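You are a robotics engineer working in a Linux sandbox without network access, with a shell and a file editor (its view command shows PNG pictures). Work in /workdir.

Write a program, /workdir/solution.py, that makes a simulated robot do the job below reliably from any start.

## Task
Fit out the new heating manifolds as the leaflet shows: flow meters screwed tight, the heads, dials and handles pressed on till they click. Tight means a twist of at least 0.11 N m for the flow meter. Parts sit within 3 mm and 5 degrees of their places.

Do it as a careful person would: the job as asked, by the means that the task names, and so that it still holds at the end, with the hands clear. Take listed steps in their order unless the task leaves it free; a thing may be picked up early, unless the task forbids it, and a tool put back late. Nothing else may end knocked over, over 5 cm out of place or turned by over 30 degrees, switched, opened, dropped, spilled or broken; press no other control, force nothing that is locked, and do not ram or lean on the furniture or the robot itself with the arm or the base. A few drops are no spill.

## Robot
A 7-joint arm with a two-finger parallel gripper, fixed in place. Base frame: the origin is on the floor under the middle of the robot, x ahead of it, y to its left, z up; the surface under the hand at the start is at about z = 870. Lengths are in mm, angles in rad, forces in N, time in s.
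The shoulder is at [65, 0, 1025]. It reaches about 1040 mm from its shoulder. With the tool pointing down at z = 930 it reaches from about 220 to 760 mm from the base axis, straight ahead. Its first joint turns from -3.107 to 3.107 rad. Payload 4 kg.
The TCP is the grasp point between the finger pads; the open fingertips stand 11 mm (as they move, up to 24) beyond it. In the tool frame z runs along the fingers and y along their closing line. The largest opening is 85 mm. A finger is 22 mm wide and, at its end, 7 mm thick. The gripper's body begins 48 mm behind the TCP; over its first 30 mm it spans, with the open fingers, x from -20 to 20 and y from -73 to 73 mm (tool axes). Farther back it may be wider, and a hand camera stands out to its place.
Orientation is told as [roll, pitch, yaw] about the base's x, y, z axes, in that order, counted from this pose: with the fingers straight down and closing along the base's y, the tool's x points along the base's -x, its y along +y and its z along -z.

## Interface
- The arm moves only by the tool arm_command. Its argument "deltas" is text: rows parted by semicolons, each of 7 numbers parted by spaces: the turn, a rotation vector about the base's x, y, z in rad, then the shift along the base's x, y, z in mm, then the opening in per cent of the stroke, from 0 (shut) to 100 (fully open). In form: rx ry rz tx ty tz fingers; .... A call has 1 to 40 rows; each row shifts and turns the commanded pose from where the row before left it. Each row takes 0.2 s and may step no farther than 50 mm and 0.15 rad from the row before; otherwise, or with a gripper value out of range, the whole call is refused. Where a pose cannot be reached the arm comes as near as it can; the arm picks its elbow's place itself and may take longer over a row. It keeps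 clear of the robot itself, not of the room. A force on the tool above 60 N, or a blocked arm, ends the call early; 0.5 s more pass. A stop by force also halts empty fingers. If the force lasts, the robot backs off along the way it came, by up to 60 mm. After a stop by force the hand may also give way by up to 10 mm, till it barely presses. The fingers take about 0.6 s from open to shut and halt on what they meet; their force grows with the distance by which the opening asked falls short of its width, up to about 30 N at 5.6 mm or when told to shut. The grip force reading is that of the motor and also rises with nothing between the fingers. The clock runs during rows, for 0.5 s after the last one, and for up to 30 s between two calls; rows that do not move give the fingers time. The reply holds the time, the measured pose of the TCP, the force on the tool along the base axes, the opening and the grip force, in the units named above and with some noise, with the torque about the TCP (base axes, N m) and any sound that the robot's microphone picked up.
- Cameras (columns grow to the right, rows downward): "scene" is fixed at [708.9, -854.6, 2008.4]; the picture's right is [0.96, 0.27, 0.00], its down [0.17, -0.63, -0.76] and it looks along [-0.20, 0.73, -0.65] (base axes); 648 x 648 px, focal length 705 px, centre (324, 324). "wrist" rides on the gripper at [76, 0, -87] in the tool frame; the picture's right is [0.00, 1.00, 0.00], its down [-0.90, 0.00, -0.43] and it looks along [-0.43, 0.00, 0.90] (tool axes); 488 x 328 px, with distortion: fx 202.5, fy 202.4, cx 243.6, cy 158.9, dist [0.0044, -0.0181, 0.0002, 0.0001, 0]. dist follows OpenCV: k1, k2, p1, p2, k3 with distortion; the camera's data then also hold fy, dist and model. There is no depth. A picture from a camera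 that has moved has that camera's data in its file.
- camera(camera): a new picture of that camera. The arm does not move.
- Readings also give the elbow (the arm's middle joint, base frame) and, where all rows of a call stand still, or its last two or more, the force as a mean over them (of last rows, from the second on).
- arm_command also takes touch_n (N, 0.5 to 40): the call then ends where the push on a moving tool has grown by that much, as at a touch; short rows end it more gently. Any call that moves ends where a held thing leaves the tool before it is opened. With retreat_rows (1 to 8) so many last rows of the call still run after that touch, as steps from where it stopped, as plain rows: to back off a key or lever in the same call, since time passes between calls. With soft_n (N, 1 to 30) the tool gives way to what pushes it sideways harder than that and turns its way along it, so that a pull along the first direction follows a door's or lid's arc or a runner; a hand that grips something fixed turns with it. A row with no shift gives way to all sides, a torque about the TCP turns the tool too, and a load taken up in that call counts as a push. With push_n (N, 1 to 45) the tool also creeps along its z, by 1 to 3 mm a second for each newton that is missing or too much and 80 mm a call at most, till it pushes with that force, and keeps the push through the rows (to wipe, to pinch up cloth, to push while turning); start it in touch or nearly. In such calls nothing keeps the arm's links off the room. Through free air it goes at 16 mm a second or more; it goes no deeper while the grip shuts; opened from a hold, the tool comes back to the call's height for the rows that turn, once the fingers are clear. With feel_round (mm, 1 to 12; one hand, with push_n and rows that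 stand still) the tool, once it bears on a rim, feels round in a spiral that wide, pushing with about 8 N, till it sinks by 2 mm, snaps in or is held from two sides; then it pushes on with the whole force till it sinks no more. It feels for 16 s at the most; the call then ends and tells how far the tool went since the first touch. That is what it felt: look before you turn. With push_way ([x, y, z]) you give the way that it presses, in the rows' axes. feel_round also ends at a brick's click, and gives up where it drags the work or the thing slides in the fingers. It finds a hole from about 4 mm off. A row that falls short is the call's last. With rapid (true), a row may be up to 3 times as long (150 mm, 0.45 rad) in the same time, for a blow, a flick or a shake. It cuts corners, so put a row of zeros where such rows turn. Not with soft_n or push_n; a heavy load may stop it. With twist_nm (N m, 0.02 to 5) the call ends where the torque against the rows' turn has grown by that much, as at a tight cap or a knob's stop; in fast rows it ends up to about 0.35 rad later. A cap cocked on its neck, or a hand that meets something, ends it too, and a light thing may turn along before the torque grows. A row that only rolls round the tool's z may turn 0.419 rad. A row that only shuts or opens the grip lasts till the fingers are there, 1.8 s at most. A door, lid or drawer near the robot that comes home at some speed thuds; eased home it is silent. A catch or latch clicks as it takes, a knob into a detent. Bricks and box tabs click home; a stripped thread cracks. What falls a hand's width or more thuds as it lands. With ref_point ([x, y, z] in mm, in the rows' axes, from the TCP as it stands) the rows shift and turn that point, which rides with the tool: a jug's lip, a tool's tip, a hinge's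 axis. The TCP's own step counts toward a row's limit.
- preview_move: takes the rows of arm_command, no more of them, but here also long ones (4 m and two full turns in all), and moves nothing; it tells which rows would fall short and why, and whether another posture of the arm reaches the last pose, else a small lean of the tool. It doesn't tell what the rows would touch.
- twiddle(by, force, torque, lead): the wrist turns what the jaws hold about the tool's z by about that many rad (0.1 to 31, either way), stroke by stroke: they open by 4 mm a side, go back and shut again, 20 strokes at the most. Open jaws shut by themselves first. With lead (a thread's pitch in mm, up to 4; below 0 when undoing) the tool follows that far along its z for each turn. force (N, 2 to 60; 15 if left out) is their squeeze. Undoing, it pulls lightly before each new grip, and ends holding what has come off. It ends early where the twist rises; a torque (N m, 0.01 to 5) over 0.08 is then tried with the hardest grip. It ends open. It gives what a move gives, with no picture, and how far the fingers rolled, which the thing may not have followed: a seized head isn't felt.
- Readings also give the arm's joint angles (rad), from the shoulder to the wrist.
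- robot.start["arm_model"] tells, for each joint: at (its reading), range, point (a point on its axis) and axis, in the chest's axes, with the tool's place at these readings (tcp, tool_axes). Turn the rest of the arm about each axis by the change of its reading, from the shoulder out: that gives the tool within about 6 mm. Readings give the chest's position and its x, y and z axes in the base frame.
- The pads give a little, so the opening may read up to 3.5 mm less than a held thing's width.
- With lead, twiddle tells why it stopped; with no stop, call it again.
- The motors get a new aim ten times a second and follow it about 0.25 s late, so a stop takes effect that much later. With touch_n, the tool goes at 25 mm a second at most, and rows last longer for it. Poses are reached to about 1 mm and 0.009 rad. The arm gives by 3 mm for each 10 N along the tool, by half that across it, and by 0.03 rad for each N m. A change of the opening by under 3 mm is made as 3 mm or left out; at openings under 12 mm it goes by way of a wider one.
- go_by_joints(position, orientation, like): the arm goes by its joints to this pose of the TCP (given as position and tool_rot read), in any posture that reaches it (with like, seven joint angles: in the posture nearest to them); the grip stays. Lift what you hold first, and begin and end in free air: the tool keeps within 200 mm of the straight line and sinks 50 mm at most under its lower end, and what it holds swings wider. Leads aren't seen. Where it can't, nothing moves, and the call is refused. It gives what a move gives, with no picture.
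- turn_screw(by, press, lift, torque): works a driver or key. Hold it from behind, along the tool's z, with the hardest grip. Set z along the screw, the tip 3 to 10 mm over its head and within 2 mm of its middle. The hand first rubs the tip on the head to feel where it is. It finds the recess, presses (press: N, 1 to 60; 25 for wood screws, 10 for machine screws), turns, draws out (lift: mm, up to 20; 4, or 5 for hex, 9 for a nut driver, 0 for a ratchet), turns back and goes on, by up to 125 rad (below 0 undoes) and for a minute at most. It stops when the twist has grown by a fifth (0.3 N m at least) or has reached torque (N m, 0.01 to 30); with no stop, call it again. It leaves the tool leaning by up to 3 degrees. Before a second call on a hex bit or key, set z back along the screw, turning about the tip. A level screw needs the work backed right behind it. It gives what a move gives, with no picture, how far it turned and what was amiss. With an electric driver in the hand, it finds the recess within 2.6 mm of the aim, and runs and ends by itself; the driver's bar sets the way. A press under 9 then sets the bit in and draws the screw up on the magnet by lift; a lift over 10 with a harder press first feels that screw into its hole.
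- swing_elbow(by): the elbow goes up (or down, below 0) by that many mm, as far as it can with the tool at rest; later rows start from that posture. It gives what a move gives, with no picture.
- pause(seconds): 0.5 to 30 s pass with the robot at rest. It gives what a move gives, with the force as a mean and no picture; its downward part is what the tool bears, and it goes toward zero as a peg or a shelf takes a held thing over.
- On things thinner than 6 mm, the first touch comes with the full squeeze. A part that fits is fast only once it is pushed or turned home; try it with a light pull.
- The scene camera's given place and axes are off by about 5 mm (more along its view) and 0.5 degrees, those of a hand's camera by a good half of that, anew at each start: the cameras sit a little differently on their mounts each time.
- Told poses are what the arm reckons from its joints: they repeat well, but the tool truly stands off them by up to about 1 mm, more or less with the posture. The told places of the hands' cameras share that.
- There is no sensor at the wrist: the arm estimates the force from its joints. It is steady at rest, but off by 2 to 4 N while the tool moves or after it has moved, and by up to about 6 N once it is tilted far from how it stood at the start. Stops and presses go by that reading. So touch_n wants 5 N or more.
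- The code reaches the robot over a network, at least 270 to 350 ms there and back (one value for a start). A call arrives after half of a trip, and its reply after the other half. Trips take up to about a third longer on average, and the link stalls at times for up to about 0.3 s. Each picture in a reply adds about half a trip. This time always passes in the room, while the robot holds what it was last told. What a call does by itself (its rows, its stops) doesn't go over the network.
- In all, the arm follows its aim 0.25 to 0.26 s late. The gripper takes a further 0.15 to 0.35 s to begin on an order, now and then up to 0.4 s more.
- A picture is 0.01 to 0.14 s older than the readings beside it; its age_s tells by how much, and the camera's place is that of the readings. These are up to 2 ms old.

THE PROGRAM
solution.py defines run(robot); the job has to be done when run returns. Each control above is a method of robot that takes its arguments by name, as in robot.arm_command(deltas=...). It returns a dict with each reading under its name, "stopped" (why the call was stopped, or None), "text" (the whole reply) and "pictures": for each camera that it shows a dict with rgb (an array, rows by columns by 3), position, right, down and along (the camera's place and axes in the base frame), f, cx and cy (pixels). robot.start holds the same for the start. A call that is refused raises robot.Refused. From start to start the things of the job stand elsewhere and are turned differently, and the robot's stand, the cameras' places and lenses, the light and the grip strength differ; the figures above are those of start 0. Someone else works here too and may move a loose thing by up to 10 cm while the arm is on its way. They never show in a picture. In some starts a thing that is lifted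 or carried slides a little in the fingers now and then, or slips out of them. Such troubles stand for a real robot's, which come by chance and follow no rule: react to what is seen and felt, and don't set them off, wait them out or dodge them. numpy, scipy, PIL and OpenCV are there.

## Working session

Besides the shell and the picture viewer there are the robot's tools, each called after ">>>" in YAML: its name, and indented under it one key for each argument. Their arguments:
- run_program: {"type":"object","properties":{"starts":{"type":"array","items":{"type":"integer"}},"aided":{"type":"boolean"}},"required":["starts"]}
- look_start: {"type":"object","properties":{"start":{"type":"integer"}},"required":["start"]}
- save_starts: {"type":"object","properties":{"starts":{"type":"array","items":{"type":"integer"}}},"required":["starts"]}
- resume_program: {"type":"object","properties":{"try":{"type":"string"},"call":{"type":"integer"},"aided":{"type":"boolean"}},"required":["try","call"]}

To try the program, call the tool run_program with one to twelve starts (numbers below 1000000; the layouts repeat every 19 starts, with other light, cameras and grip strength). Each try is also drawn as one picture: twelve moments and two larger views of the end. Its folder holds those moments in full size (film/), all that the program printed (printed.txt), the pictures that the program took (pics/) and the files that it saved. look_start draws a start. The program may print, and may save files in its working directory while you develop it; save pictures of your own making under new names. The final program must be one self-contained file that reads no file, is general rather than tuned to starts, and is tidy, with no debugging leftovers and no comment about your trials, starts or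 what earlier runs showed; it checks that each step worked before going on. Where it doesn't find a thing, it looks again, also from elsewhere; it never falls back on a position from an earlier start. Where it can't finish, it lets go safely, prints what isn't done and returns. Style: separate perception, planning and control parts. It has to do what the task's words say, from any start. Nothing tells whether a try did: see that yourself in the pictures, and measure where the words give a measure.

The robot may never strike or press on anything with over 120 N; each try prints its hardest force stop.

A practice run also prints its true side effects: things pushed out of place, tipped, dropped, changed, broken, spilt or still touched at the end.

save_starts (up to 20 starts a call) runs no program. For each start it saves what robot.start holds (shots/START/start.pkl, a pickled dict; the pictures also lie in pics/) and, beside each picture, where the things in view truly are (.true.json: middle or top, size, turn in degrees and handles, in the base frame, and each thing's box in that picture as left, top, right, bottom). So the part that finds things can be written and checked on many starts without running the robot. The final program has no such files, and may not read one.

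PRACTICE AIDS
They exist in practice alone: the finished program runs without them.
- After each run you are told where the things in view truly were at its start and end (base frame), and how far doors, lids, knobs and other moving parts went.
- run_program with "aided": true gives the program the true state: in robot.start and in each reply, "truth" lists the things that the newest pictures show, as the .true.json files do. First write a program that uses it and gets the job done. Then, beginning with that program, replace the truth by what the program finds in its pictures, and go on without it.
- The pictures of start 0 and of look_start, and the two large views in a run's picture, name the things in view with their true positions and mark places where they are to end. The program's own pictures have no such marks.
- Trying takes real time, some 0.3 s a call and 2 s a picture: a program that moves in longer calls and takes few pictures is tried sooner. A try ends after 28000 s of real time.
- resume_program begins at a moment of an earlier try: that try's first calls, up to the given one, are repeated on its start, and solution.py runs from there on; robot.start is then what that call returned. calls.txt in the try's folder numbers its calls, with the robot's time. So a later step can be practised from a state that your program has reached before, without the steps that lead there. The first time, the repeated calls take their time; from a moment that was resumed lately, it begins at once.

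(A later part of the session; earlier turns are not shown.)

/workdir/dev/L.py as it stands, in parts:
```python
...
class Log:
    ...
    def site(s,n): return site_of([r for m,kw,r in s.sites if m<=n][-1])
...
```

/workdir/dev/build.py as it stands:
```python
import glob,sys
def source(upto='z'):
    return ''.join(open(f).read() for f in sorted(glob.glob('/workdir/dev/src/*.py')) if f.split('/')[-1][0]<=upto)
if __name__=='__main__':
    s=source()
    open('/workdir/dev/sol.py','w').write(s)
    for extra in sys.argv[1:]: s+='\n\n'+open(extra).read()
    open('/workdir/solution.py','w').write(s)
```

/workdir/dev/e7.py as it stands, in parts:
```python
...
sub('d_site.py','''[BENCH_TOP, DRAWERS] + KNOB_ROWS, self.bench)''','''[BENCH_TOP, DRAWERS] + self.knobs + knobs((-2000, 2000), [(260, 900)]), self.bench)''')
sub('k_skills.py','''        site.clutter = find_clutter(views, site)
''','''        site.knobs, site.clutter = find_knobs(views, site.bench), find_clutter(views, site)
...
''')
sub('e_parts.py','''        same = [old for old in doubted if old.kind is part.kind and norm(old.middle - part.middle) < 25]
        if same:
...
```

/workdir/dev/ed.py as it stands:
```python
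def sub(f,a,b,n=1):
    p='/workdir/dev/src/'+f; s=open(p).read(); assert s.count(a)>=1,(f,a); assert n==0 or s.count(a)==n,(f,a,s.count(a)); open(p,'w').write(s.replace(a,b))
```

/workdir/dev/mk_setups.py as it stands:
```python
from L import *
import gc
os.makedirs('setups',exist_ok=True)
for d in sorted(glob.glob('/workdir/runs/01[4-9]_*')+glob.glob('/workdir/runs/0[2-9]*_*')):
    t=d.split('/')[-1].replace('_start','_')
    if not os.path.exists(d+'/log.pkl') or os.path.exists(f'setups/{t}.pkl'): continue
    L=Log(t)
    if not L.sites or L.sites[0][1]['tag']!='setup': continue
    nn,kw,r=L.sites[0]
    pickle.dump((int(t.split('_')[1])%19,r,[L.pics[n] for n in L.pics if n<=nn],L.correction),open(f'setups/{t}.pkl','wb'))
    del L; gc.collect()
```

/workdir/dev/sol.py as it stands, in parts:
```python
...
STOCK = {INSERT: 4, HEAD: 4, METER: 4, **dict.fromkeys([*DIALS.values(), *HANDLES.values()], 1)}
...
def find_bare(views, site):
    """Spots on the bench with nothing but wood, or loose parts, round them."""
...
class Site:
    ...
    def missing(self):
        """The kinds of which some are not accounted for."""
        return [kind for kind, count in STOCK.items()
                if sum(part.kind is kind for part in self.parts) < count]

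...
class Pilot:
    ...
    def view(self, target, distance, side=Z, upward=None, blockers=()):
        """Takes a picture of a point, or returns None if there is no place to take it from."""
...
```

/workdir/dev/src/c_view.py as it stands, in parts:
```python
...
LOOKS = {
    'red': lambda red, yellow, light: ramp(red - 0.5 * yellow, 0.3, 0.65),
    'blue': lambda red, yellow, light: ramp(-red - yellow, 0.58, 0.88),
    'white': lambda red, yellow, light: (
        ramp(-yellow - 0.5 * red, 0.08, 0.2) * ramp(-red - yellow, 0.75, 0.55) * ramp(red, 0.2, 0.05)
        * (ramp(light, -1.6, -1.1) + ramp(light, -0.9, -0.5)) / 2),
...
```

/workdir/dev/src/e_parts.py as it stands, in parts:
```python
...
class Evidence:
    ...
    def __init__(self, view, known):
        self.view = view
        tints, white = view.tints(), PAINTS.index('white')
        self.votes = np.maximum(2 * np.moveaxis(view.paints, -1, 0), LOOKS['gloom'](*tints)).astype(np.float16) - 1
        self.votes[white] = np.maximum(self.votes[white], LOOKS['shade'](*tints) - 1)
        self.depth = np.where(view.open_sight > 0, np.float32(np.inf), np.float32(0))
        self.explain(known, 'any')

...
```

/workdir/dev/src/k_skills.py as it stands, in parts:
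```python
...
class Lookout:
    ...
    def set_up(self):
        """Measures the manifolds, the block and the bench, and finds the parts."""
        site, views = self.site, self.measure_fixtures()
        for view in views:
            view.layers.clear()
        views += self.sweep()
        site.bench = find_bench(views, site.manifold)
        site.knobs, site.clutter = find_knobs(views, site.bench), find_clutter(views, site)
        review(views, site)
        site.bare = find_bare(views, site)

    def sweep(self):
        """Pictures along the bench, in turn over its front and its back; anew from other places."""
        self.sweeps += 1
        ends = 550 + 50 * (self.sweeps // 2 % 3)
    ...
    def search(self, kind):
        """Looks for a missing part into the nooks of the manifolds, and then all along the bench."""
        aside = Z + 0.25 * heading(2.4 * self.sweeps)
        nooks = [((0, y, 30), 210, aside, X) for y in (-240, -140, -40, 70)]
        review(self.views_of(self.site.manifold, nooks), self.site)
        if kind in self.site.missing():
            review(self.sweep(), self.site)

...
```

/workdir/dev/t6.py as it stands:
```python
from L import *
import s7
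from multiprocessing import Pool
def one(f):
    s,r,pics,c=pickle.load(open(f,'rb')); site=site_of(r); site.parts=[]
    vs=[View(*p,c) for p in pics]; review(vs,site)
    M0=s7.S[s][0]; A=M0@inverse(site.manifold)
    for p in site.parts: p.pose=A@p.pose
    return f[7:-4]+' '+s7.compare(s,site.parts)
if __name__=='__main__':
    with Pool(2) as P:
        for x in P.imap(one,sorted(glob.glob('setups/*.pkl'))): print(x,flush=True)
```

```bash
cd /workdir/dev; export OMP_NUM_THREADS=1; python - <<'E'
from ed import sub
sub('k_skills.py','''        site.bare = find_bare(views, site)
''','''        site.bare = find_bare(views, site)
        for kind in STOCK:
            if kind in site.missing():
                self.search(kind)
''')
sub('e_parts.py','''        self.votes = np.maximum(2 * np.moveaxis(view.paints, -1, 0), LOOKS['gloom'](*tints)).astype(np.float16) - 1
        self.votes[white] = np.maximum(self.votes[white], LOOKS['shade'](*tints) - 1)
''','''        self.votes = np.float16(np.maximum(2 * np.moveaxis(view.paints, -1, 0), LOOKS['gloom'](*tints)) - 1)
        self.votes[white] = np.maximum(self.votes[white], LOOKS['shade'](*tints) - 1)
''')
E
python build.py rec.py; cat s11.py; (time python s11.py "range(0,10)" > /tmp/a.txt 2>&1 &  python s11.py "range(10,19)" > /tmp/b.txt 2>&1; wait); cat /tmp/a.txt /tmp/b.txt | cut -c1-260
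```

```text
from s7 import *
K={k.name:k for k in STOCK}
def seat_for(kind,site):
    M=site.manifold
    if kind is INSERT: return M@pose(RETURN_PORTS[1]-Z*14)
    if kind is HEAD: return M@pose(RETURN_PORTS[1]-Z*6)
    if kind is METER: return M@pose(FLOW_PORTS[1]-Z*14)
    c=kind.name.split()[0]
    if 'dial' in kind.name: return M@pose(POCKETS[c]-Z*16)
    return M@pose(SPINDLES[c]-Z*10)@turn(Z,np.pi/2)
F=pickle.load(open('/workdir/dev/found_all.pkl','rb'))
def setup(s):
    site,vs,st=load(s); site.parts=[Part(K[n],T) for n,T in F[s]]
    site.knobs=[Solid(p,h,False,'any') for p,h in pickle.load(open('/workdir/dev/knobs.pkl','rb'))[s]]
    g=np.array([(x,y,0) for x in range(80,320,30) for y in range(-540,460,30)],float); site.bare=apply(site.bench,g)
    kin=Kinematics(st); return site,kin,Planner(kin,site,Router(kin,site))
if __name__=='__main__':
  for s in eval(sys.argv[1]):
    site,kin,pl=setup(s); out=[]
    for p in sorted(site.parts,key=lambda p:list(STOCK).index(p.kind)):
        t=time.time(); k=pl.pick(p,Seat(p.kind,seat_for(p.kind,site))); t=time.time()-t
        tag=f"{short(p.kind.name)}{np.degrees(p.tilt):.0f}"
        if k is None: out.append(f"{tag}{apply(inverse(site.manifold),p.middle).round()} NONE {t:.1f}s"); continue
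        if len(sys.argv)>2 or k.cost>12.5 or t>5: out.append(f"{tag}{apply(inverse(site.manifold),p.middle)[:2].round()} c{k.cost:.1f} w{k.grip.width:.0f}/{k.opening} sl{np.degrees(k.grip.slant):.0f} {k.landing.manner}{np.degrees(angle_between(k.landing.pose[:3,2],Z)):.0f} {t:.1f}s")
    print(s,'; '.join(out),flush=True)
0 head90[ 150. -449.] c11.2 w40/56 sl105 flat90 5.3s; meter99[ 1. 14.] c17.4 w67/83 sl98 flat98 1.4s; meter90[ 40. 125.] c14.5 w67/83 sl98 flat98 1.2s; handle90[ 220. -529.] c14.1 w28/44 sl90 flat90 0.7s
1 meter99[ 77. 122.] c13.4 w17/33 sl105 flat98 0.6s; handle90[  71. -643.] c15.3 w28/44 sl90 flat90 0.2s; handle90[ 177. -456.] c15.1 w28/44 sl90 flat90 0.1s
2 handle90[ 225. -620.] c16.6 w28/44 sl90 flat90 0.2s
3 meter99[ 102. -136.] c13.2 w67/83 sl98 flat98 0.5s; meter99[ 97. -43.] c13.9 w27/36 sl105 flat98 0.4s
4 meter98[ 9. 11.] c17.4 w67/83 sl98 flat98 0.6s
5 meter98[ 1. 24.] c15.9 w66/82 sl98 flat98 1.2s; meter98[-109.  200.] c13.4 w67/83 sl98 flat98 0.5s; dial180[-55. 396.] c14.0 w40/56 sl135 flat90 0.5s
6 meter98[-78. 355.] c13.6 w67/83 sl98 flat98 3.2s
7 head90[ -81. -602.] c10.9 w40/56 sl90 flat90 8.2s
8 meter99[ 98. -67.] c13.0 w17/33 sl105 flat98 0.7s; dial180[-62. 393.] c13.9 w40/56 sl135 flat90 0.6s
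9 meter99[ 100. -131.] c13.0 w27/43 sl90 flat98 0.5s
10 meter98[74. 63.] c13.4 w67/83 sl98 flat98 0.9s; dial180[144. 206.] c14.0 w40/56 sl135 flat90 1.2s; handle90[ 232. -386.] c14.9 w22/38 sl135 flat90 0.9s
11 meter98[-106.  235.] c16.8 w67/76 sl98 flat98 0.8s
12 meter99[171. 322.] c13.1 w27/43 sl105 flat98 0.6s; meter99[ 4. 13. 27.] NONE 0.4s; meter99[ -5. 104.] c14.9 w27/36 sl105 flat98 1.1s; meter98[-71. 108.] c13.0 w27/43 sl105 flat98 0.7s; dial180[-62. 395.] c13.8 w40/56 sl135 flat90 0.6s; handle90[ 101. -295. 
13 meter99[169.  98.] c12.7 w27/36 sl75 hole0 0.9s
14 meter98[ 83. 122.] c12.9 w27/43 sl105 flat98 0.4s; meter99[104. -74.] c12.8 w67/83 sl98 flat98 0.4s; meter99[101. 228.] c13.3 w17/33 sl105 flat98 0.9s; meter98[  -8. -154.   27.] NONE 0.4s
15 meter98[ 68. 351.] c14.0 w27/36 sl60 flat0 1.0s
16 meter98[-2.  9.] c17.0 w67/83 sl98 flat98 0.7s; meter98[-107.  228.] c13.3 w67/83 sl98 flat98 0.6s
17 meter98[-4. 24.] c18.1 w67/83 sl98 flat98 0.9s; meter99[ 56. 347.] c12.5 w67/83 sl98 flat98 0.4s; dial180[-93. 390.] c13.9 w40/56 sl135 flat90 0.6s
18 meter99[128. -36.] c12.9 w67/83 sl98 flat98 1.1s; meter99[ 97. -98.] c14.2 w27/36 sl90 flat98 0.4s; dial180[ 54. 394.] c13.7 w40/56 sl135 flat90 0.6s
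real	2m6.725s
user	2m2.171s
sys	0m2.494s
```

>>> run_program:
  starts: [38,40,42,43,50,52,54,56]
  aided: false

```text
start 38: the program ran to its end; ended at 4966 s after 2121 calls; force stops 0; side effects: none; picture: runs/021_start38/film.png
truly, at the start (base frame, mm): valve insert middle [292.0, 478.0, 888.0], turned 49.0 degrees; valve insert middle [146.0, 354.0, 888.0], turned -173.0 degrees; valve insert middle [-51.0, 535.0, 888.0], turned -155.0 degrees; valve insert middle [-30.0, 510.0, 881.0], turned 36.0 degrees; flow meter middle [238.0, 302.0, 895.0], turned 149.0 degrees; valve head middle [629.0, -11.0, 890.0], turned 9.0 degrees; flow meter middle [190.0, 396.0, 883.0], turned 149.0 degrees; valve head middle [600.0, 171.0, 890.0], turned 51.0 degrees; flow meter middle [226.0, 505.0, 883.0], turned 142.0 degrees; valve head middle [680.0, 77.0, 890.0], turned 174.0 degrees; flow meter middle [332.0, 425.0, 883.0], turned 19.0 degrees; valve head middle [511.0, 326.0, 890.0], turned -133.0 degrees; dial thermometer middle [11.0, 589.0, 886.0], turned -47.0 degrees; wing handle middle [703.0, -171.0, 878.0], turned 109.0 degrees; dial thermometer middle [102.0, 582.0, 886.0], turned -70.0 degrees; wing handle middle [786.0, 69.0, 878.0], turned -126.0 degrees
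truly, at the end (base frame, mm): flow meter middle [373.0, 111.0, 967.0], turned -1.0 degrees; valve head middle [379.0, 224.0, 964.0], turned -155.0 degrees; flow meter middle [302.0, 182.0, 967.0], turned 61.0 degrees; valve head middle [344.0, 259.0, 964.0], turned 90.0 degrees; flow meter middle [337.0, 146.0, 967.0], turned 4.0 degrees; valve head middle [551.0, 218.0, 896.0], turned -98.0 degrees; flow meter middle [267.0, 217.0, 967.0], turned -170.0 degrees; valve head middle [414.0, 188.0, 964.0], turned -84.0 degrees; dial thermometer middle [226.0, 258.0, 946.0], turned -69.0 degrees; wing handle middle [180.0, 304.0, 950.0], turned 135.0 degrees; dial thermometer middle [285.0, 318.0, 946.0], turned 21.0 degrees; wing handle middle [239.0, 363.0, 950.0], turned -45.0 degrees; brackets drawer middle [524.0, 530.0, 1063.0], slid to 0.0 (shut 0.0, open 160.0); dowels drawer middle [524.0, 530.0, 1145.0], slid to 0.0 (shut 0.0, open 160.0); nickel bars drawer middle [399.0, 655.0, 1063.0], slid to 0.0 (shut 0.0, open 160.0); brass pulls drawer middle [399.0, 655.0, 1145.0], slid to 0.0 (shut 0.0, open 160.0)
truly, parts that move: washers drawer slides from 0 (shut) to 160 (open) mm: 0 at the start, 0 to 0 on the way, -0 at the end; nickel bars drawer slides from 0 (shut) to 160 (open) mm: 0 at the start, 0 to 0 on the way, 0 at the end; mending drawer slides from 0 (shut) to 160 (open) mm: 0 at the start, 0 to 0 on the way, 0 at the end; mirror plates drawer slides from 0 (shut) to 160 (open) mm: 0 at the start, 0 to 0 on the way, 0 at the end; inserts drawer slides from 0 (shut) to 160 (open) mm: 0 at the start, 0 to 0 on the way, 0 at the end; keys drawer slides from 0 (shut) to 160 (open) mm: -0 at the start, -0 to -0 on the way, -0 at the end; coach screws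 drawer slides from 0 (shut) to 160 (open) mm: 0 at the start, 0 to 0 on the way, 0 at the end; blue packer drawer slides from 0 (shut) to 160 (open) mm: 0 at the start, 0 to 0 on the way, 0 at the end
Not fitted: valve insert, valve head.

start 40: the program ran to its end; ended at 2029 s after 769 calls; force stops 0; side effects: none; picture: runs/021_start40/film.png
truly, at the start (base frame, mm): valve insert middle [553.0, 337.0, 888.0], turned -16.0 degrees; valve insert middle [360.0, 452.0, 888.0], turned 124.0 degrees; valve insert middle [278.0, 203.0, 888.0], turned -101.0 degrees; valve insert middle [611.0, 293.0, 888.0], turned 103.0 degrees; flow meter middle [392.0, 73.0, 915.0], turned -1.0 degrees; valve head middle [482.0, -338.0, 890.0], turned 113.0 degrees; flow meter middle [524.0, 225.0, 883.0], turned 16.0 degrees; valve head middle [387.0, -437.0, 890.0], turned -99.0 degrees; flow meter middle [546.0, 30.0, 883.0], turned -74.0 degrees; valve head middle [313.0, -479.0, 890.0], turned -158.0 degrees; flow meter middle [271.0, 353.0, 883.0], turned 101.0 degrees; valve head middle [351.0, -266.0, 890.0], turned -161.0 degrees; dial thermometer middle [423.0, 460.0, 886.0], turned -2.0 degrees; wing handle middle [609.0, -545.0, 878.0], turned -14.0 degrees; dial thermometer middle [299.0, 473.0, 886.0], turned 150.0 degrees; wing handle middle [408.0, -588.0, 878.0], turned 157.0 degrees
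truly, at the end (base frame, mm): flow meter middle [342.0, 15.0, 967.0], turned 60.0 degrees; valve head middle [426.0, -110.0, 964.0], turned -96.0 degrees; flow meter middle [342.0, -85.0, 967.0], turned -172.0 degrees; valve head middle [426.0, -60.0, 964.0], turned 54.0 degrees; flow meter middle [342.0, -35.0, 967.0], turned -63.0 degrees; valve head middle [426.0, -160.0, 964.0], turned 60.0 degrees; flow meter middle [342.0, -135.0, 967.0], turned -66.0 degrees; valve head middle [426.0, -10.0, 964.0], turned -17.0 degrees; dial thermometer middle [342.0, 73.0, 946.0], turned 19.0 degrees; wing handle middle [342.0, 138.0, 950.0], turned -90.0 degrees; dial thermometer middle [426.0, 73.0, 946.0], turned 88.0 degrees; wing handle middle [426.0, 138.0, 950.0], turned 90.0 degrees; nickel bars drawer middle [746.0, 231.0, 1063.0], slid to 0.0 (shut 0.0, open 160.0); brass pulls drawer middle [746.0, 231.0, 1145.0], slid to 0.0 (shut 0.0, open 160.0); brackets drawer middle [746.0, 54.0, 1063.0], slid to 0.0 (shut 0.0, open 160.0); dowels drawer middle [746.0, 54.0, 1145.0], slid to 0.0 (shut 0.0, open 160.0)
truly, parts that move: nickel bars drawer slides from 0 (shut) to 160 (open) mm: 0 at the start, 0 to 0 on the way, 0 at the end; brass pulls drawer slides from 0 (shut) to 160 (open) mm: 0 at the start, 0 to 0 on the way, 0 at the end; brackets drawer slides from 0 (shut) to 160 (open) mm: 0 at the start, 0 to 0 on the way, 0 at the end; dowels drawer slides from 0 (shut) to 160 (open) mm: 0 at the start, 0 to 0 on the way, 0 at the end
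All parts are fitted.

start 42: the program ran to its end; ended at 1978 s after 767 calls; force stops 0; side effects: none; picture: runs/021_start42/film.png
truly, at the start (base frame, mm): valve insert middle [377.0, 401.0, 888.0], turned 130.0 degrees; valve insert middle [489.0, 464.0, 888.0], turned -137.0 degrees; valve insert middle [382.0, 306.0, 888.0], turned -106.0 degrees; valve insert middle [652.0, 83.0, 888.0], turned 95.0 degrees; flow meter middle [599.0, 284.0, 883.0], turned -118.0 degrees; valve head middle [593.0, -71.0, 890.0], turned -135.0 degrees; flow meter middle [492.0, 93.0, 895.0], turned 93.0 degrees; valve head middle [419.0, -497.0, 890.0], turned 84.0 degrees; flow meter middle [581.0, 386.0, 883.0], turned -85.0 degrees; valve head middle [560.0, -397.0, 890.0], turned -136.0 degrees; flow meter middle [609.0, 235.0, 883.0], turned 65.0 degrees; valve head middle [540.0, -497.0, 890.0], turned -112.0 degrees; dial thermometer middle [388.0, 111.0, 886.0], turned -171.0 degrees; wing handle middle [486.0, -582.0, 878.0], turned 144.0 degrees; dial thermometer middle [420.0, 514.0, 886.0], turned -157.0 degrees; wing handle middle [530.0, -298.0, 878.0], turned 44.0 degrees
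truly, at the end (base frame, mm): flow meter middle [442.0, -85.0, 967.0], turned 71.0 degrees; valve head middle [526.0, -10.0, 964.0], turned -104.0 degrees; valve head middle [526.0, -60.0, 964.0], turned -15.0 degrees; flow meter middle [442.0, -135.0, 967.0], turned -122.0 degrees; valve head middle [526.0, -160.0, 964.0], turned 129.0 degrees; flow meter middle [442.0, 15.0, 967.0], turned -166.0 degrees; valve head middle [526.0, -110.0, 964.0], turned -34.0 degrees; dial thermometer middle [442.0, 73.0, 946.0], turned -93.0 degrees; wing handle middle [442.0, 138.0, 950.0], turned 90.0 degrees; dial thermometer middle [526.0, 73.0, 946.0], turned 165.0 degrees; wing handle middle [526.0, 138.0, 950.0], turned -90.0 degrees; brackets drawer middle [846.0, 54.0, 1063.0], slid to 0.0 (shut 0.0, open 160.0); dowels drawer middle [846.0, 54.0, 1145.0], slid to 0.0 (shut 0.0, open 160.0); coach screws drawer middle [846.0, 54.0, 981.0], slid to 0.0 (shut 0.0, open 160.0); nickel bars drawer middle [846.0, 231.0, 1063.0], slid to 0.0 (shut 0.0, open 160.0); brass pulls drawer middle [846.0, 231.0, 1145.0], slid to 0.0 (shut 0.0, open 160.0)
truly, parts that move: washers drawer slides from 0 (shut) to 160 (open) mm: 0 at the start, 0 to 0 on the way, 0 at the end; blocks drawer slides from 0 (shut) to 160 (open) mm: 0 at the start, 0 to 0 on the way, 0 at the end; coach screws drawer slides from 0 (shut) to 160 (open) mm: 0 at the start, 0 to 0 on the way, 0 at the end; brackets drawer slides from 0 (shut) to 160 (open) mm: 0 at the start, 0 to 0 on the way, 0 at the end; mending drawer slides from 0 (shut) to 160 (open) mm: 0 at the start, 0 to 0 on the way, 0 at the end; inserts drawer slides from 0 (shut) to 160 (open) mm: 0 at the start, 0 to 0 on the way, 0 at the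 end; mirror plates drawer slides from 0 (shut) to 160 (open) mm: 0 at the start, 0 to 0 on the way, 0 at the end; top bolts drawer slides from 0 (shut) to 160 (open) mm: 0 at the start, 0 to 0 on the way, 0 at the end
All parts are fitted.

start 43: the program ran to its end; ended at 2467 s after 1003 calls; force stops 0; side effects: none; picture: runs/021_start43/film.png
truly, at the start (base frame, mm): valve insert middle [678.0, 156.0, 888.0], turned 159.0 degrees; valve insert middle [529.0, 288.0, 888.0], turned 153.0 degrees; valve insert middle [711.0, 319.0, 888.0], turned -17.0 degrees; valve insert middle [580.0, 305.0, 888.0], turned -31.0 degrees; flow meter middle [377.0, 365.0, 883.0], turned -79.0 degrees; valve head middle [653.0, 49.0, 890.0], turned 169.0 degrees; flow meter middle [375.0, 133.0, 883.0], turned -93.0 degrees; valve head middle [676.0, -172.0, 890.0], turned 87.0 degrees; flow meter middle [489.0, 205.0, 895.0], turned 64.0 degrees; valve head middle [548.0, -230.0, 890.0], turned -77.0 degrees; flow meter middle [618.0, 496.0, 883.0], turned -70.0 degrees; valve head middle [725.0, -291.0, 890.0], turned -1.0 degrees; dial thermometer middle [533.0, 528.0, 890.0], turned 5.0 degrees; wing handle middle [532.0, -363.0, 878.0], turned 48.0 degrees; dial thermometer middle [429.0, 568.0, 886.0], turned 28.0 degrees; wing handle middle [468.0, -275.0, 878.0], turned -33.0 degrees
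truly, at the end (base frame, mm): flow meter middle [442.0, -35.0, 967.0], turned 64.0 degrees; valve head middle [526.0, 90.0, 964.0], turned -150.0 degrees; flow meter middle [442.0, 65.0, 967.0], turned -147.0 degrees; valve head middle [526.0, 40.0, 964.0], turned 150.0 degrees; flow meter middle [442.0, 15.0, 967.0], turned 68.0 degrees; valve head middle [526.0, -10.0, 964.0], turned -85.0 degrees; flow meter middle [442.0, 115.0, 967.0], turned -118.0 degrees; valve head middle [526.0, -60.0, 964.0], turned -157.0 degrees; dial thermometer middle [442.0, 173.0, 946.0], turned -101.0 degrees; wing handle middle [442.0, 238.0, 950.0], turned 90.0 degrees; dial thermometer middle [526.0, 173.0, 946.0], turned 161.0 degrees; wing handle middle [526.0, 238.0, 950.0], turned 90.0 degrees; brackets drawer middle [846.0, 154.0, 1063.0], slid to 0.0 (shut 0.0, open 160.0); dowels drawer middle [846.0, 154.0, 1145.0], slid to 0.0 (shut 0.0, open 160.0); coach screws drawer middle [846.0, 154.0, 981.0], slid to 0.0 (shut 0.0, open 160.0); blocks drawer middle [846.0, 18.0, 1063.0], slid to 0.0 (shut 0.0, open 160.0)
truly, parts that move: brackets drawer slides from 0 (shut) to 160 (open) mm: 0 at the start, 0 to 0 on the way, 0 at the end; dowels drawer slides from 0 (shut) to 160 (open) mm: 0 at the start, 0 to 0 on the way, 0 at the end; coach screws drawer slides from 0 (shut) to 160 (open) mm: 0 at the start, 0 to 0 on the way, 0 at the end; blocks drawer slides from 0 (shut) to 160 (open) mm: 0 at the start, 0 to 0 on the way, 0 at the end
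All parts are fitted.

start 50: the program ran to its end; ended at 3245 s after 1353 calls; force stops 0; side effects: none; picture: runs/021_start50/film.png
truly, at the start (base frame, mm): valve insert middle [516.0, 306.0, 888.0], turned -70.0 degrees; valve insert middle [713.0, 158.0, 888.0], turned -98.0 degrees; valve insert middle [658.0, 351.0, 888.0], turned -139.0 degrees; valve insert middle [640.0, 211.0, 888.0], turned -97.0 degrees; flow meter middle [413.0, 272.0, 895.0], turned -86.0 degrees; valve head middle [508.0, -335.0, 890.0], turned 167.0 degrees; flow meter middle [477.0, 267.0, 895.0], turned -104.0 degrees; valve head middle [648.0, -304.0, 890.0], turned 104.0 degrees; flow meter middle [662.0, 489.0, 883.0], turned -39.0 degrees; valve head middle [429.0, -411.0, 890.0], turned 78.0 degrees; flow meter middle [483.0, 194.0, 895.0], turned 122.0 degrees; valve head middle [659.0, -41.0, 890.0], turned 100.0 degrees; dial thermometer middle [684.0, 434.0, 886.0], turned 93.0 degrees; wing handle middle [663.0, -141.0, 878.0], turned 69.0 degrees; dial thermometer middle [421.0, 568.0, 886.0], turned 77.0 degrees; wing handle middle [583.0, -123.0, 878.0], turned 116.0 degrees
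truly, at the end (base frame, mm): flow meter middle [442.0, 115.0, 967.0], turned -12.0 degrees; valve head middle [526.0, -10.0, 964.0], turned 177.0 degrees; flow meter middle [442.0, 65.0, 967.0], turned 42.0 degrees; valve head middle [526.0, -60.0, 964.0], turned 142.0 degrees; flow meter middle [442.0, 15.0, 967.0], turned 3.0 degrees; valve head middle [526.0, 40.0, 964.0], turned -9.0 degrees; flow meter middle [442.0, -35.0, 967.0], turned -37.0 degrees; valve head middle [526.0, 90.0, 964.0], turned 54.0 degrees; dial thermometer middle [442.0, 173.0, 946.0], turned 114.0 degrees; wing handle middle [442.0, 238.0, 950.0], turned 90.0 degrees; dial thermometer middle [526.0, 173.0, 946.0], turned 126.0 degrees; wing handle middle [526.0, 238.0, 950.0], turned -91.0 degrees; brackets drawer middle [846.0, 154.0, 1063.0], slid to 0.0 (shut 0.0, open 160.0); dowels drawer middle [846.0, 154.0, 1145.0], slid to 0.0 (shut 0.0, open 160.0); coach screws drawer middle [846.0, 154.0, 981.0], slid to 0.0 (shut 0.0, open 160.0); blocks drawer middle [846.0, 18.0, 1063.0], slid to 0.0 (shut 0.0, open 160.0)
truly, parts that move: brackets drawer slides from 0 (shut) to 160 (open) mm: 0 at the start, 0 to 0 on the way, 0 at the end; dowels drawer slides from 0 (shut) to 160 (open) mm: 0 at the start, 0 to 0 on the way, 0 at the end; coach screws drawer slides from 0 (shut) to 160 (open) mm: 0 at the start, 0 to 0 on the way, 0 at the end; blocks drawer slides from 0 (shut) to 160 (open) mm: 0 at the start, 0 to 0 on the way, 0 at the end
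All parts are fitted.

start 52: the program ran to its end; ended at 2212 s after 971 calls; force stops 0; side effects: none; picture: runs/021_start52/film.png
truly, at the start (base frame, mm): valve insert middle [445.0, 561.0, 888.0], turned -31.0 degrees; valve insert middle [328.0, 171.0, 888.0], turned -149.0 degrees; valve insert middle [667.0, 201.0, 888.0], turned -17.0 degrees; valve insert middle [591.0, 142.0, 888.0], turned 174.0 degrees; flow meter middle [508.0, 297.0, 883.0], turned 165.0 degrees; valve head middle [343.0, -180.0, 890.0], turned 149.0 degrees; flow meter middle [538.0, 108.0, 883.0], turned 10.0 degrees; valve head middle [364.0, -342.0, 890.0], turned 75.0 degrees; flow meter middle [426.0, 28.0, 895.0], turned 87.0 degrees; valve head middle [440.0, -173.0, 890.0], turned -30.0 degrees; flow meter middle [539.0, 409.0, 883.0], turned 63.0 degrees; valve head middle [444.0, -272.0, 890.0], turned -89.0 degrees; dial thermometer middle [336.0, 277.0, 886.0], turned -112.0 degrees; wing handle middle [525.0, -253.0, 878.0], turned -10.0 degrees; dial thermometer middle [367.0, 590.0, 886.0], turned 109.0 degrees; wing handle middle [459.0, -414.0, 878.0], turned -97.0 degrees
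truly, at the end (base frame, mm): flow meter middle [392.0, 65.0, 967.0], turned -24.0 degrees; valve head middle [476.0, 40.0, 963.0], turned -31.0 degrees; flow meter middle [392.0, 115.0, 967.0], turned 144.0 degrees; valve head middle [476.0, -10.0, 964.0], turned 0.0 degrees; flow meter middle [426.0, 28.0, 895.0], turned 87.0 degrees; valve head middle [476.0, 90.0, 964.0], turned 28.0 degrees; flow meter middle [392.0, 15.0, 967.0], turned -4.0 degrees; valve head middle [476.0, -60.0, 964.0], turned -62.0 degrees; dial thermometer middle [392.0, 173.0, 946.0], turned -41.0 degrees; wing handle middle [392.0, 238.0, 950.0], turned 90.0 degrees; dial thermometer middle [476.0, 173.0, 946.0], turned 55.0 degrees; wing handle middle [476.0, 238.0, 950.0], turned 90.0 degrees; brackets drawer middle [796.0, 154.0, 1063.0], slid to 0.0 (shut 0.0, open 160.0); dowels drawer middle [796.0, 154.0, 1145.0], slid to 0.0 (shut 0.0, open 160.0); jointing biscuit middle [756.0, 18.0, 1130.0], turned -88.0 degrees; coach screws drawer middle [796.0, 154.0, 981.0], slid to 0.0 (shut 0.0, open 160.0)
truly, parts that move: brackets drawer slides from 0 (shut) to 160 (open) mm: 0 at the start, 0 to 0 on the way, 0 at the end; dowels drawer slides from 0 (shut) to 160 (open) mm: 0 at the start, 0 to 0 on the way, 0 at the end; coach screws drawer slides from 0 (shut) to 160 (open) mm: 0 at the start, 0 to 0 on the way, 0 at the end
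Not fitted: flow meter.

start 54: the program ran to its end; ended at 2294 s after 930 calls; force stops 0; side effects: none; picture: runs/021_start54/film.png
truly, at the start (base frame, mm): valve insert middle [659.0, 288.0, 888.0], turned -12.0 degrees; valve insert middle [452.0, 248.0, 888.0], turned -116.0 degrees; valve insert middle [335.0, 87.0, 888.0], turned 34.0 degrees; valve insert middle [558.0, 304.0, 888.0], turned 9.0 degrees; flow meter middle [328.0, 343.0, 883.0], turned -82.0 degrees; valve head middle [370.0, -294.0, 890.0], turned 141.0 degrees; flow meter middle [567.0, 120.0, 883.0], turned 178.0 degrees; valve head middle [608.0, -416.0, 890.0], turned -155.0 degrees; flow meter middle [529.0, 31.0, 887.0], turned 25.0 degrees; valve head middle [571.0, -87.0, 890.0], turned -152.0 degrees; flow meter middle [430.0, 141.0, 895.0], turned 97.0 degrees; valve head middle [531.0, -312.0, 890.0], turned 15.0 degrees; dial thermometer middle [340.0, 465.0, 883.0], turned 41.0 degrees; wing handle middle [475.0, -222.0, 878.0], turned -131.0 degrees; dial thermometer middle [322.0, 181.0, 890.0], turned -90.0 degrees; wing handle middle [476.0, -407.0, 878.0], turned 172.0 degrees
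truly, at the end (base frame, mm): flow meter middle [392.0, -85.0, 967.0], turned -75.0 degrees; valve head middle [476.0, -10.0, 964.0], turned 12.0 degrees; flow meter middle [392.0, 65.0, 967.0], turned 48.0 degrees; valve head middle [476.0, -110.0, 964.0], turned -121.0 degrees; flow meter middle [392.0, 15.0, 967.0], turned -19.0 degrees; valve head middle [476.0, -60.0, 964.0], turned -171.0 degrees; flow meter middle [392.0, -35.0, 967.0], turned 137.0 degrees; valve head middle [476.0, 40.0, 964.0], turned -90.0 degrees; dial thermometer middle [392.0, 123.0, 946.0], turned -60.0 degrees; wing handle middle [392.0, 188.0, 950.0], turned -90.0 degrees; dial thermometer middle [476.0, 123.0, 946.0], turned 144.0 degrees; wing handle middle [476.0, 188.0, 950.0], turned -90.0 degrees; nickel bars drawer middle [796.0, 281.0, 1063.0], slid to 0.0 (shut 0.0, open 160.0); brass pulls drawer middle [796.0, 281.0, 1145.0], slid to 0.0 (shut 0.0, open 160.0); brackets drawer middle [796.0, 104.0, 1063.0], slid to 0.0 (shut 0.0, open 160.0); dowels drawer middle [796.0, 104.0, 1145.0], slid to 0.0 (shut 0.0, open 160.0)
truly, parts that move: nickel bars drawer slides from 0 (shut) to 160 (open) mm: 0 at the start, 0 to 0 on the way, 0 at the end; brass pulls drawer slides from 0 (shut) to 160 (open) mm: 0 at the start, 0 to 0 on the way, 0 at the end; brackets drawer slides from 0 (shut) to 160 (open) mm: 0 at the start, 0 to 0 on the way, 0 at the end; dowels drawer slides from 0 (shut) to 160 (open) mm: 0 at the start, 0 to 0 on the way, 0 at the end
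All parts are fitted.

start 56: the program ran to its end; ended at 2195 s after 868 calls; force stops 0; side effects: none; picture: runs/021_start56/film.png
truly, at the start (base frame, mm): valve insert middle [284.0, 83.0, 888.0], turned -154.0 degrees; valve insert middle [428.0, 148.0, 888.0], turned -149.0 degrees; valve insert middle [585.0, -12.0, 888.0], turned -170.0 degrees; valve insert middle [284.0, 141.0, 888.0], turned 101.0 degrees; flow meter middle [520.0, -9.0, 883.0], turned 30.0 degrees; valve head middle [258.0, -53.0, 890.0], turned 174.0 degrees; flow meter middle [504.0, 299.0, 883.0], turned 42.0 degrees; valve head middle [343.0, -510.0, 890.0], turned 168.0 degrees; flow meter middle [483.0, -83.0, 883.0], turned -22.0 degrees; valve head middle [555.0, -245.0, 890.0], turned -92.0 degrees; flow meter middle [500.0, 48.0, 883.0], turned 96.0 degrees; valve head middle [386.0, -610.0, 890.0], turned 7.0 degrees; dial thermometer middle [332.0, 460.0, 886.0], turned 72.0 degrees; wing handle middle [611.0, -381.0, 878.0], turned -113.0 degrees; dial thermometer middle [437.0, 416.0, 887.0], turned 80.0 degrees; wing handle middle [422.0, -359.0, 878.0], turned 121.0 degrees
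truly, at the end (base frame, mm): flow meter middle [342.0, -85.0, 967.0], turned 170.0 degrees; valve head middle [426.0, -60.0, 964.0], turned 92.0 degrees; flow meter middle [342.0, -185.0, 967.0], turned 139.0 degrees; valve head middle [426.0, -210.0, 964.0], turned 141.0 degrees; flow meter middle [342.0, -135.0, 967.0], turned 13.0 degrees; valve head middle [426.0, -160.0, 964.0], turned 164.0 degrees; flow meter middle [342.0, -35.0, 967.0], turned -95.0 degrees; valve head middle [426.0, -110.0, 964.0], turned -66.0 degrees; dial thermometer middle [342.0, 23.0, 946.0], turned -91.0 degrees; wing handle middle [342.0, 88.0, 950.0], turned -90.0 degrees; dial thermometer middle [426.0, 23.0, 946.0], turned -138.0 degrees; wing handle middle [426.0, 88.0, 950.0], turned -90.0 degrees; brackets drawer middle [746.0, 4.0, 1063.0], slid to 0.0 (shut 0.0, open 160.0); dowels drawer middle [746.0, 4.0, 1145.0], slid to 0.0 (shut 0.0, open 160.0); nickel bars drawer middle [746.0, 181.0, 1063.0], slid to 0.0 (shut 0.0, open 160.0); brass pulls drawer middle [746.0, 181.0, 1145.0], slid to 0.0 (shut 0.0, open 160.0)
truly, parts that move: washers drawer slides from 0 (shut) to 160 (open) mm: 0 at the start, 0 to 0 on the way, 0 at the end; blocks drawer slides from 0 (shut) to 160 (open) mm: 0 at the start, 0 to 0 on the way, 0 at the end; coach screws drawer slides from 0 (shut) to 160 (open) mm: 0 at the start, 0 to 0 on the way, 0 at the end; brackets drawer slides from 0 (shut) to 160 (open) mm: 0 at the start, 0 to 0 on the way, 0 at the end; nickel bars drawer slides from 0 (shut) to 160 (open) mm: 0 at the start, 0 to 0 on the way, 0 at the end; keys drawer slides from 0 (shut) to 160 (open) mm: -0 at the start, -0 to -0 on the way, -0 at the end; blue packer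 drawer slides from 0 (shut) to 160 (open) mm: 0 at the start, 0 to 0 on the way, 0 at the end; wedge pins drawer slides from 0 (shut) to 160 (open) mm: 0 at the start, 0 to 0 on the way, 0 at the end
All parts are fitted.
```

```bash
cd /workdir/runs; cut -c1-170 021_start38/trace.txt | grep -v "reach \|lowered\|inhand same" | head -90
```

```text
47 112s setup 13s [-130.1  -99.5] clutter [[-95, 572]] 657 missing [] 16 
50 128s plan meter[40,125,14] t98 m0.86  c16.4 w67/83 sl98 lean10 -> flat98 [-43, -403] 2.9s
73 181s plan meter[0,13,27] t99 m0.84  c17.4 w67/83 sl98 lean20 -> flat98 [-37, -533] 1.3s
84 206s   TROUBLE in advance Trouble the flow meter could not be lifted at [6, 24, 76] ['take']
94 227s plan meter[2,25,27] t99 m0.90  c30.1 w27/32 sl120 lean23 -> flat98 [-77, -556] 0.7s
94 227s   SHOVE [ 0. 60.  0.] 4.1s
107 257s plan meter[5,71,27] t98 m0.90  c25.7 w27/43 sl90 lean8 -> flat98 [186, -37] 5.2s
107 257s   SHOVE [ 0. 20.  0.] 20.6s
119 306s plan meter[5,82,27] t98 m0.86  c24.2 w27/43 sl90 lean8 -> flat98 [186, -37] 6.9s
132 339s   TROUBLE in advance Trouble the flow meter could not be lifted at [-2, 81, 89] ['take']
141 357s plan meter[5,82,27] t99 m0.85  c23.8 w27/43 sl90 lean9 -> flat98 [-77, -556] 7.3s
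154 387s   TROUBLE in advance Trouble the flow meter could not be lifted at [-6, 81, 89] ['take']
160 396s plan meter[4,81,27] t99 m0.84  c26.6 w27/43 sl105 lean12 -> flat98 [-77, -556] 7.2s
174 431s   TROUBLE in advance Trouble the flow meter could not be lifted at [7, 93, 89] ['take']
178 438s plan insert[161,108,20] t0 m0.92  c1.1 w22/38 sl0 lean0 -> fit0 [42, -83] 0.9s
193 472s   TROUBLE in advance Slip the part slipped out of the fingers at [132, 50, 154] ['carry', 'approach']
197 479s   ROUND valve insert  insert[-43,362,11] t79 m0.74; insert[-42,392,20] t0 m0.81; insert[-31,124,20] t0 m0.91; insert[92,18,20] t0 m0.56
199 482s plan insert[-31,124,20] t0 m0.88  c2.6 w22/38 sl0 lean0 -> fit0 [42, -83] 1.2s
209 502s   TROUBLE in advance Slip the part slipped out of the fingers at [-32, 124, 148] ['carry', 'approach']
221 530s   ROUND valve insert  insert[-43,362,11] t79 m0.74; insert[-42,392,20] t0 m0.81; insert[92,18,20] t0 m0.56; insert[78,30,24] t79 m0.63
227 541s plan insert[-41,391,20] t0 m0.86  c1.8 w22/38 sl0 lean0 -> fit0 [42, -83] 0.8s
245 575s   seat 0 True 
247 578s plan insert[91,17,20] t0 m0.41  c1.2 w22/38 sl0 lean0 -> fit0 [42, -133] 0.4s
256 593s   TROUBLE in advance Trouble the valve insert could not be lifted at [91, 17, 87] ['take']
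263 604s   ROUND valve insert  insert[-44,362,12] t79 m0.74; insert[91,17,20] t0 m0.41; insert[221,189,20] t0 m0.54
269 615s   TROUBLE in advance Trouble the valve insert is not where it was at [126, 208, 131] []
282 641s   ROUND valve insert  insert[-44,362,12] t79 m0.74; insert[92,19,13] t4 m0.51; insert[84,206,12] t79 m0.37
287 650s   TROUBLE in advance Trouble the valve insert is not where it was at [108, 5, 132] []
289 654s plan insert[-44,361,12] t79 m0.79  c8.9 w22/38 sl60 lean19 -> hole0 [-29, 227] 0.6s
312 705s plan insert[-29,228,30] t0 m0.73  c2.0 w22/38 sl0 lean0 -> fit0 [42, -133] 0.4s
336 762s   seat 1 True 
341 769s   TROUBLE in advance Trouble the valve insert is not where it was at [80, 202, 132] []
348 783s   TROUBLE in advance Trouble the valve insert is not where it was at [-86, 152, 131] []
355 797s   TROUBLE in advance Trouble the valve insert is not where it was at [147, 224, 136] []
367 822s   ROUND valve insert  insert[91,20,12] t79 m0.52; insert[-103,165,12] t79 m0.55
373 835s   TROUBLE in advance Trouble the valve insert is not where it was at [-156, 201, 107] []
385 857s   ROUND valve insert LOST insert[91,20,12] t79 m0.52
389 864s plan insert[90,20,12] t79 m0.48  c16.5 w36/52 sl90 lean15 -> flat79 [165, 39] 0.3s
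400 886s   TROUBLE in advance Trouble the valve insert could not be lifted at [108, 31, 65] ['take']
405 895s   ROUND valve insert  insert[90,20,12] t79 m0.48; insert[221,188,20] t0 m0.43
410 904s plan insert[221,190,20] t0 m0.42  c3.9 w22/38 sl30 lean30 -> fit0 [42, -183] 0.9s
416 916s   TROUBLE in advance Trouble the valve insert is not where it was at [200, 208, 83] ['take', 'reach_for']
423 929s   ROUND valve insert  insert[90,20,12] t79 m0.48; insert[221,193,20] t0 m0.37
428 939s   TROUBLE in advance Trouble the valve insert is not where it was at [126, 212, 130] []
433 948s   ROUND valve insert  insert[96,21,12] t79 m0.80; insert[222,193,20] t0 m0.38
438 954s plan insert[222,193,22] t5 m0.49  c3.1 w22/38 sl15 lean14 -> fit0 [42, -183] 1.1s
447 978s   TROUBLE in advance Trouble the valve insert is not where it was at [203, 196, 88] ['take', 'reach_for']
453 993s   ROUND valve insert  insert[96,21,12] t79 m0.80; insert[220,191,20] t0 m0.47; insert[75,156,37] t79 m0.86
459 1006s   TROUBLE in advance Trouble the valve insert is not where it was at [87, 131, 120] []
470 1027s   ROUND valve insert LOST insert[96,21,12] t79 m0.80
474 1033s plan insert[95,21,12] t79 m0.80  NONE 0.2s
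474 1033s   SHOVE [52. 30.  0.] 3.1s
489 1065s plan insert[111,25,12] t79 m0.79  c9.2 w22/31 sl60 lean19 -> hole0 [63, 227] 0.5s
513 1110s plan insert[63,228,30] t0 m0.94  c1.6 w22/38 sl0 lean0 -> fit0 [42, -183] 0.4s
532 1151s   seat 2 True 
568 1227s SEARCH valve insert 
578 1248s SEARCH valve insert insert[218,185,12] t79 m0.71
583 1260s   TROUBLE in advance Trouble the valve insert is not where it was at [143, 183, 139] []
588 1270s   ROUND valve insert  insert[223,189,20] t0 m0.51
593 1281s   TROUBLE in advance Trouble the valve insert is not where it was at [128, 208, 131] []
601 1296s   ROUND valve insert  insert[84,210,12] t79 m0.36
607 1309s   TROUBLE in advance Trouble the valve insert is not where it was at [91, 248, 121] []
613 1321s   TROUBLE in advance Trouble the valve insert is not where it was at [-156, 204, 107] []
625 1342s   ROUND valve insert LOST 
663 1417s SEARCH valve insert 
665 1424s plan head[163,-326,20] t90 m0.93  c5.9 w40/56 sl45 lean45 -> flat0 [-60, -539] 1.8s
688 1474s plan head[-61,-538,25] t0 m0.85  c0.2 w40/56 sl0 lean0 -> fit0 [42, -83] 0.4s
706 1510s   press_on True -1.5 snap 
709 1513s   seat 4 True 
713 1520s plan head[54,-476,20] t90 m0.92  c6.0 w40/56 sl45 lean45 -> flat0 [20, -499] 0.8s
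741 1577s plan head[25,-495,25] t0 m0.68  c0.2 w40/56 sl0 lean0 -> fit0 [42, -133] 0.4s
759 1615s   press_on True -1.6 snap 
762 1619s   seat 5 True 
766 1624s plan head[150,-448,20] t90 m0.88  c10.9 w40/56 sl105 lean15 -> flat90 [42, -437] 4.0s
787 1669s plan head[57,-416,20] t90 m0.90  c6.0 w40/56 sl60 lean30 -> flat0 [60, -419] 1.2s
809 1712s plan head[60,-419,25] t0 m0.87  c0.2 w40/56 sl0 lean0 -> fit0 [42, -183] 0.4s
823 1747s   TROUBLE in advance Slip the part slipped out of the fingers at [64, -310, 178] ['carry', 'approach']
827 1757s plan head[206,-154,20] t90 m0.83  c26.5 w40/56 sl105 lean25 -> flat90 [133, -424] 7.7s
827 1757s   TROUBLE in advance Trouble the valve head is hard to get at; others go first at [148, -154, 126] []
833 1776s plan head[23,-432,25] t0 m0.46  c0.2 w40/56 sl0 lean0 -> fit0 [42, -183] 0.4s
854 1833s   FELT  
856 1837s   press_on False 26.3  
863 1862s   FELT  
865 1865s   press_on False 26.2  
868 1868s   TROUBLE in advance Miss the valve head did not go on at [35, -180, 143] ['fit']
868 1868s   PUT ASIDE
868 1868s   REPLAN flat [20, -499, 0]
882 1894s plan head[20,-499,25] t0 m0.59  c0.2 w40/56 sl0 lean0 -> fit0 [42, -183] 0.4s
905 1960s   FELT  
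907 1964s   press_on False 26.7  
```

```bash
cd /workdir/runs; cut -c1-170 021_start52/trace.txt | grep "setup\|meter\|SHOVE" | head -50
```

```text
58 134s setup 16s [-132.1  -99.5] clutter [[-99, 571]] 684 missing [] 16 
86 196s plan meter[82,122,14] t98 m0.94  c13.2 w27/43 sl105 lean12 -> flat98 [170, 40] 1.2s
106 232s plan meter[104,-74,14] t98 m0.92  c12.9 w67/83 sl98 lean0 -> flat98 [190, -199] 0.5s
128 281s plan meter[-8,-154,27] t98 m0.65  NONE 0.4s
128 281s   TROUBLE in advance Trouble the flow meter is hard to get at; others go first at [57, -166, 120] []
134 289s plan meter[-8,-154,27] t99 m0.69  NONE 0.4s
134 289s   SHOVE None 0.5s
134 289s   TROUBLE in advance Trouble no grip on the flow meter at [47, -184, 124] []
169 368s plan meter[-8,-154,27] t99 m0.75  NONE 0.4s
169 368s   SHOVE None 0.5s
169 368s   TROUBLE in advance Trouble no grip on the flow meter at [-27, -111, 132] []
181 393s plan meter[-8,-154,27] t99 m0.80  NONE 0.4s
181 393s   SHOVE None 0.2s
181 393s   TROUBLE in advance Trouble no grip on the flow meter at [9, -111, 132] []
186 402s plan meter[-8,-153,27] t99 m0.77  NONE 0.4s
186 402s   SHOVE None 0.6s
186 402s   TROUBLE in advance Trouble no grip on the flow meter at [-40, -124, 134] []
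191 412s plan meter[-8,-154,27] t99 m0.69  NONE 0.4s
191 412s   SHOVE None 0.6s
191 412s   TROUBLE in advance Trouble no grip on the flow meter at [-39, -185, 133] []
433 903s plan meter[177,-219,14] t98 m0.84  c7.8 w27/43 sl60 lean38 -> hole0 [-29, 227] 0.6s
456 947s plan meter[-30,227,36] t0 m0.96  c0.2 w27/43 sl0 lean0 -> fit0 [-42, -58] 0.3s
484 1087s plan meter[100,228,14] t98 m0.86  c13.2 w17/33 sl105 lean7 -> flat98 [-83, -491] 0.9s
505 1128s plan meter[157,61,14] t98 m0.93  c7.7 w27/43 sl60 lean38 -> hole0 [-29, 227] 0.5s
529 1181s plan meter[-30,227,36] t0 m0.96  c0.2 w27/43 sl0 lean0 -> fit0 [-42, -108] 0.4s
558 1334s plan meter[-62,-477,14] t98 m0.85  c7.7 w27/43 sl60 lean38 -> hole0 [-29, 227] 0.5s
582 1384s plan meter[-29,227,36] t0 m0.97  c0.2 w27/43 sl0 lean0 -> fit0 [-42, -158] 0.4s
616 1543s SEARCH flow meter meter[-9,-154,27] t99 m0.70
622 1555s plan meter[-9,-154,27] t99 m0.76  NONE 0.6s
622 1555s   SHOVE None 0.6s
622 1555s   TROUBLE in advance Trouble no grip on the flow meter at [-109, -166, 134] []
627 1562s plan meter[-8,-154,27] t99 m0.76  NONE 0.6s
627 1562s   SHOVE None 0.8s
627 1562s   TROUBLE in advance Trouble no grip on the flow meter at [-103, -177, 138] []
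631 1568s plan meter[-8,-153,27] t99 m0.78  NONE 0.6s
631 1568s   SHOVE None 0.7s
631 1568s   TROUBLE in advance Trouble no grip on the flow meter at [-101, -176, 139] []
635 1574s plan meter[-8,-154,27] t98 m0.76  NONE 0.6s
635 1574s   SHOVE None 0.7s
635 1574s   TROUBLE in advance Trouble no grip on the flow meter at [-102, -176, 138] []
639 1580s plan meter[-8,-154,27] t99 m0.79  NONE 0.7s
639 1580s   SHOVE None 0.9s
639 1580s   TROUBLE in advance Trouble no grip on the flow meter at [-102, -176, 138] []
643 1587s plan meter[-8,-154,27] t98 m0.83  NONE 0.7s
643 1587s   SHOVE None 0.9s
643 1587s   TROUBLE in advance Trouble no grip on the flow meter at [-102, -176, 138] []
647 1593s plan meter[-8,-154,27] t98 m0.75  NONE 0.6s
647 1593s   SHOVE None 0.8s
647 1593s   TROUBLE in advance Trouble no grip on the flow meter at [-102, -176, 138] []
651 1599s plan meter[-8,-154,27] t98 m0.80  NONE 0.7s
```

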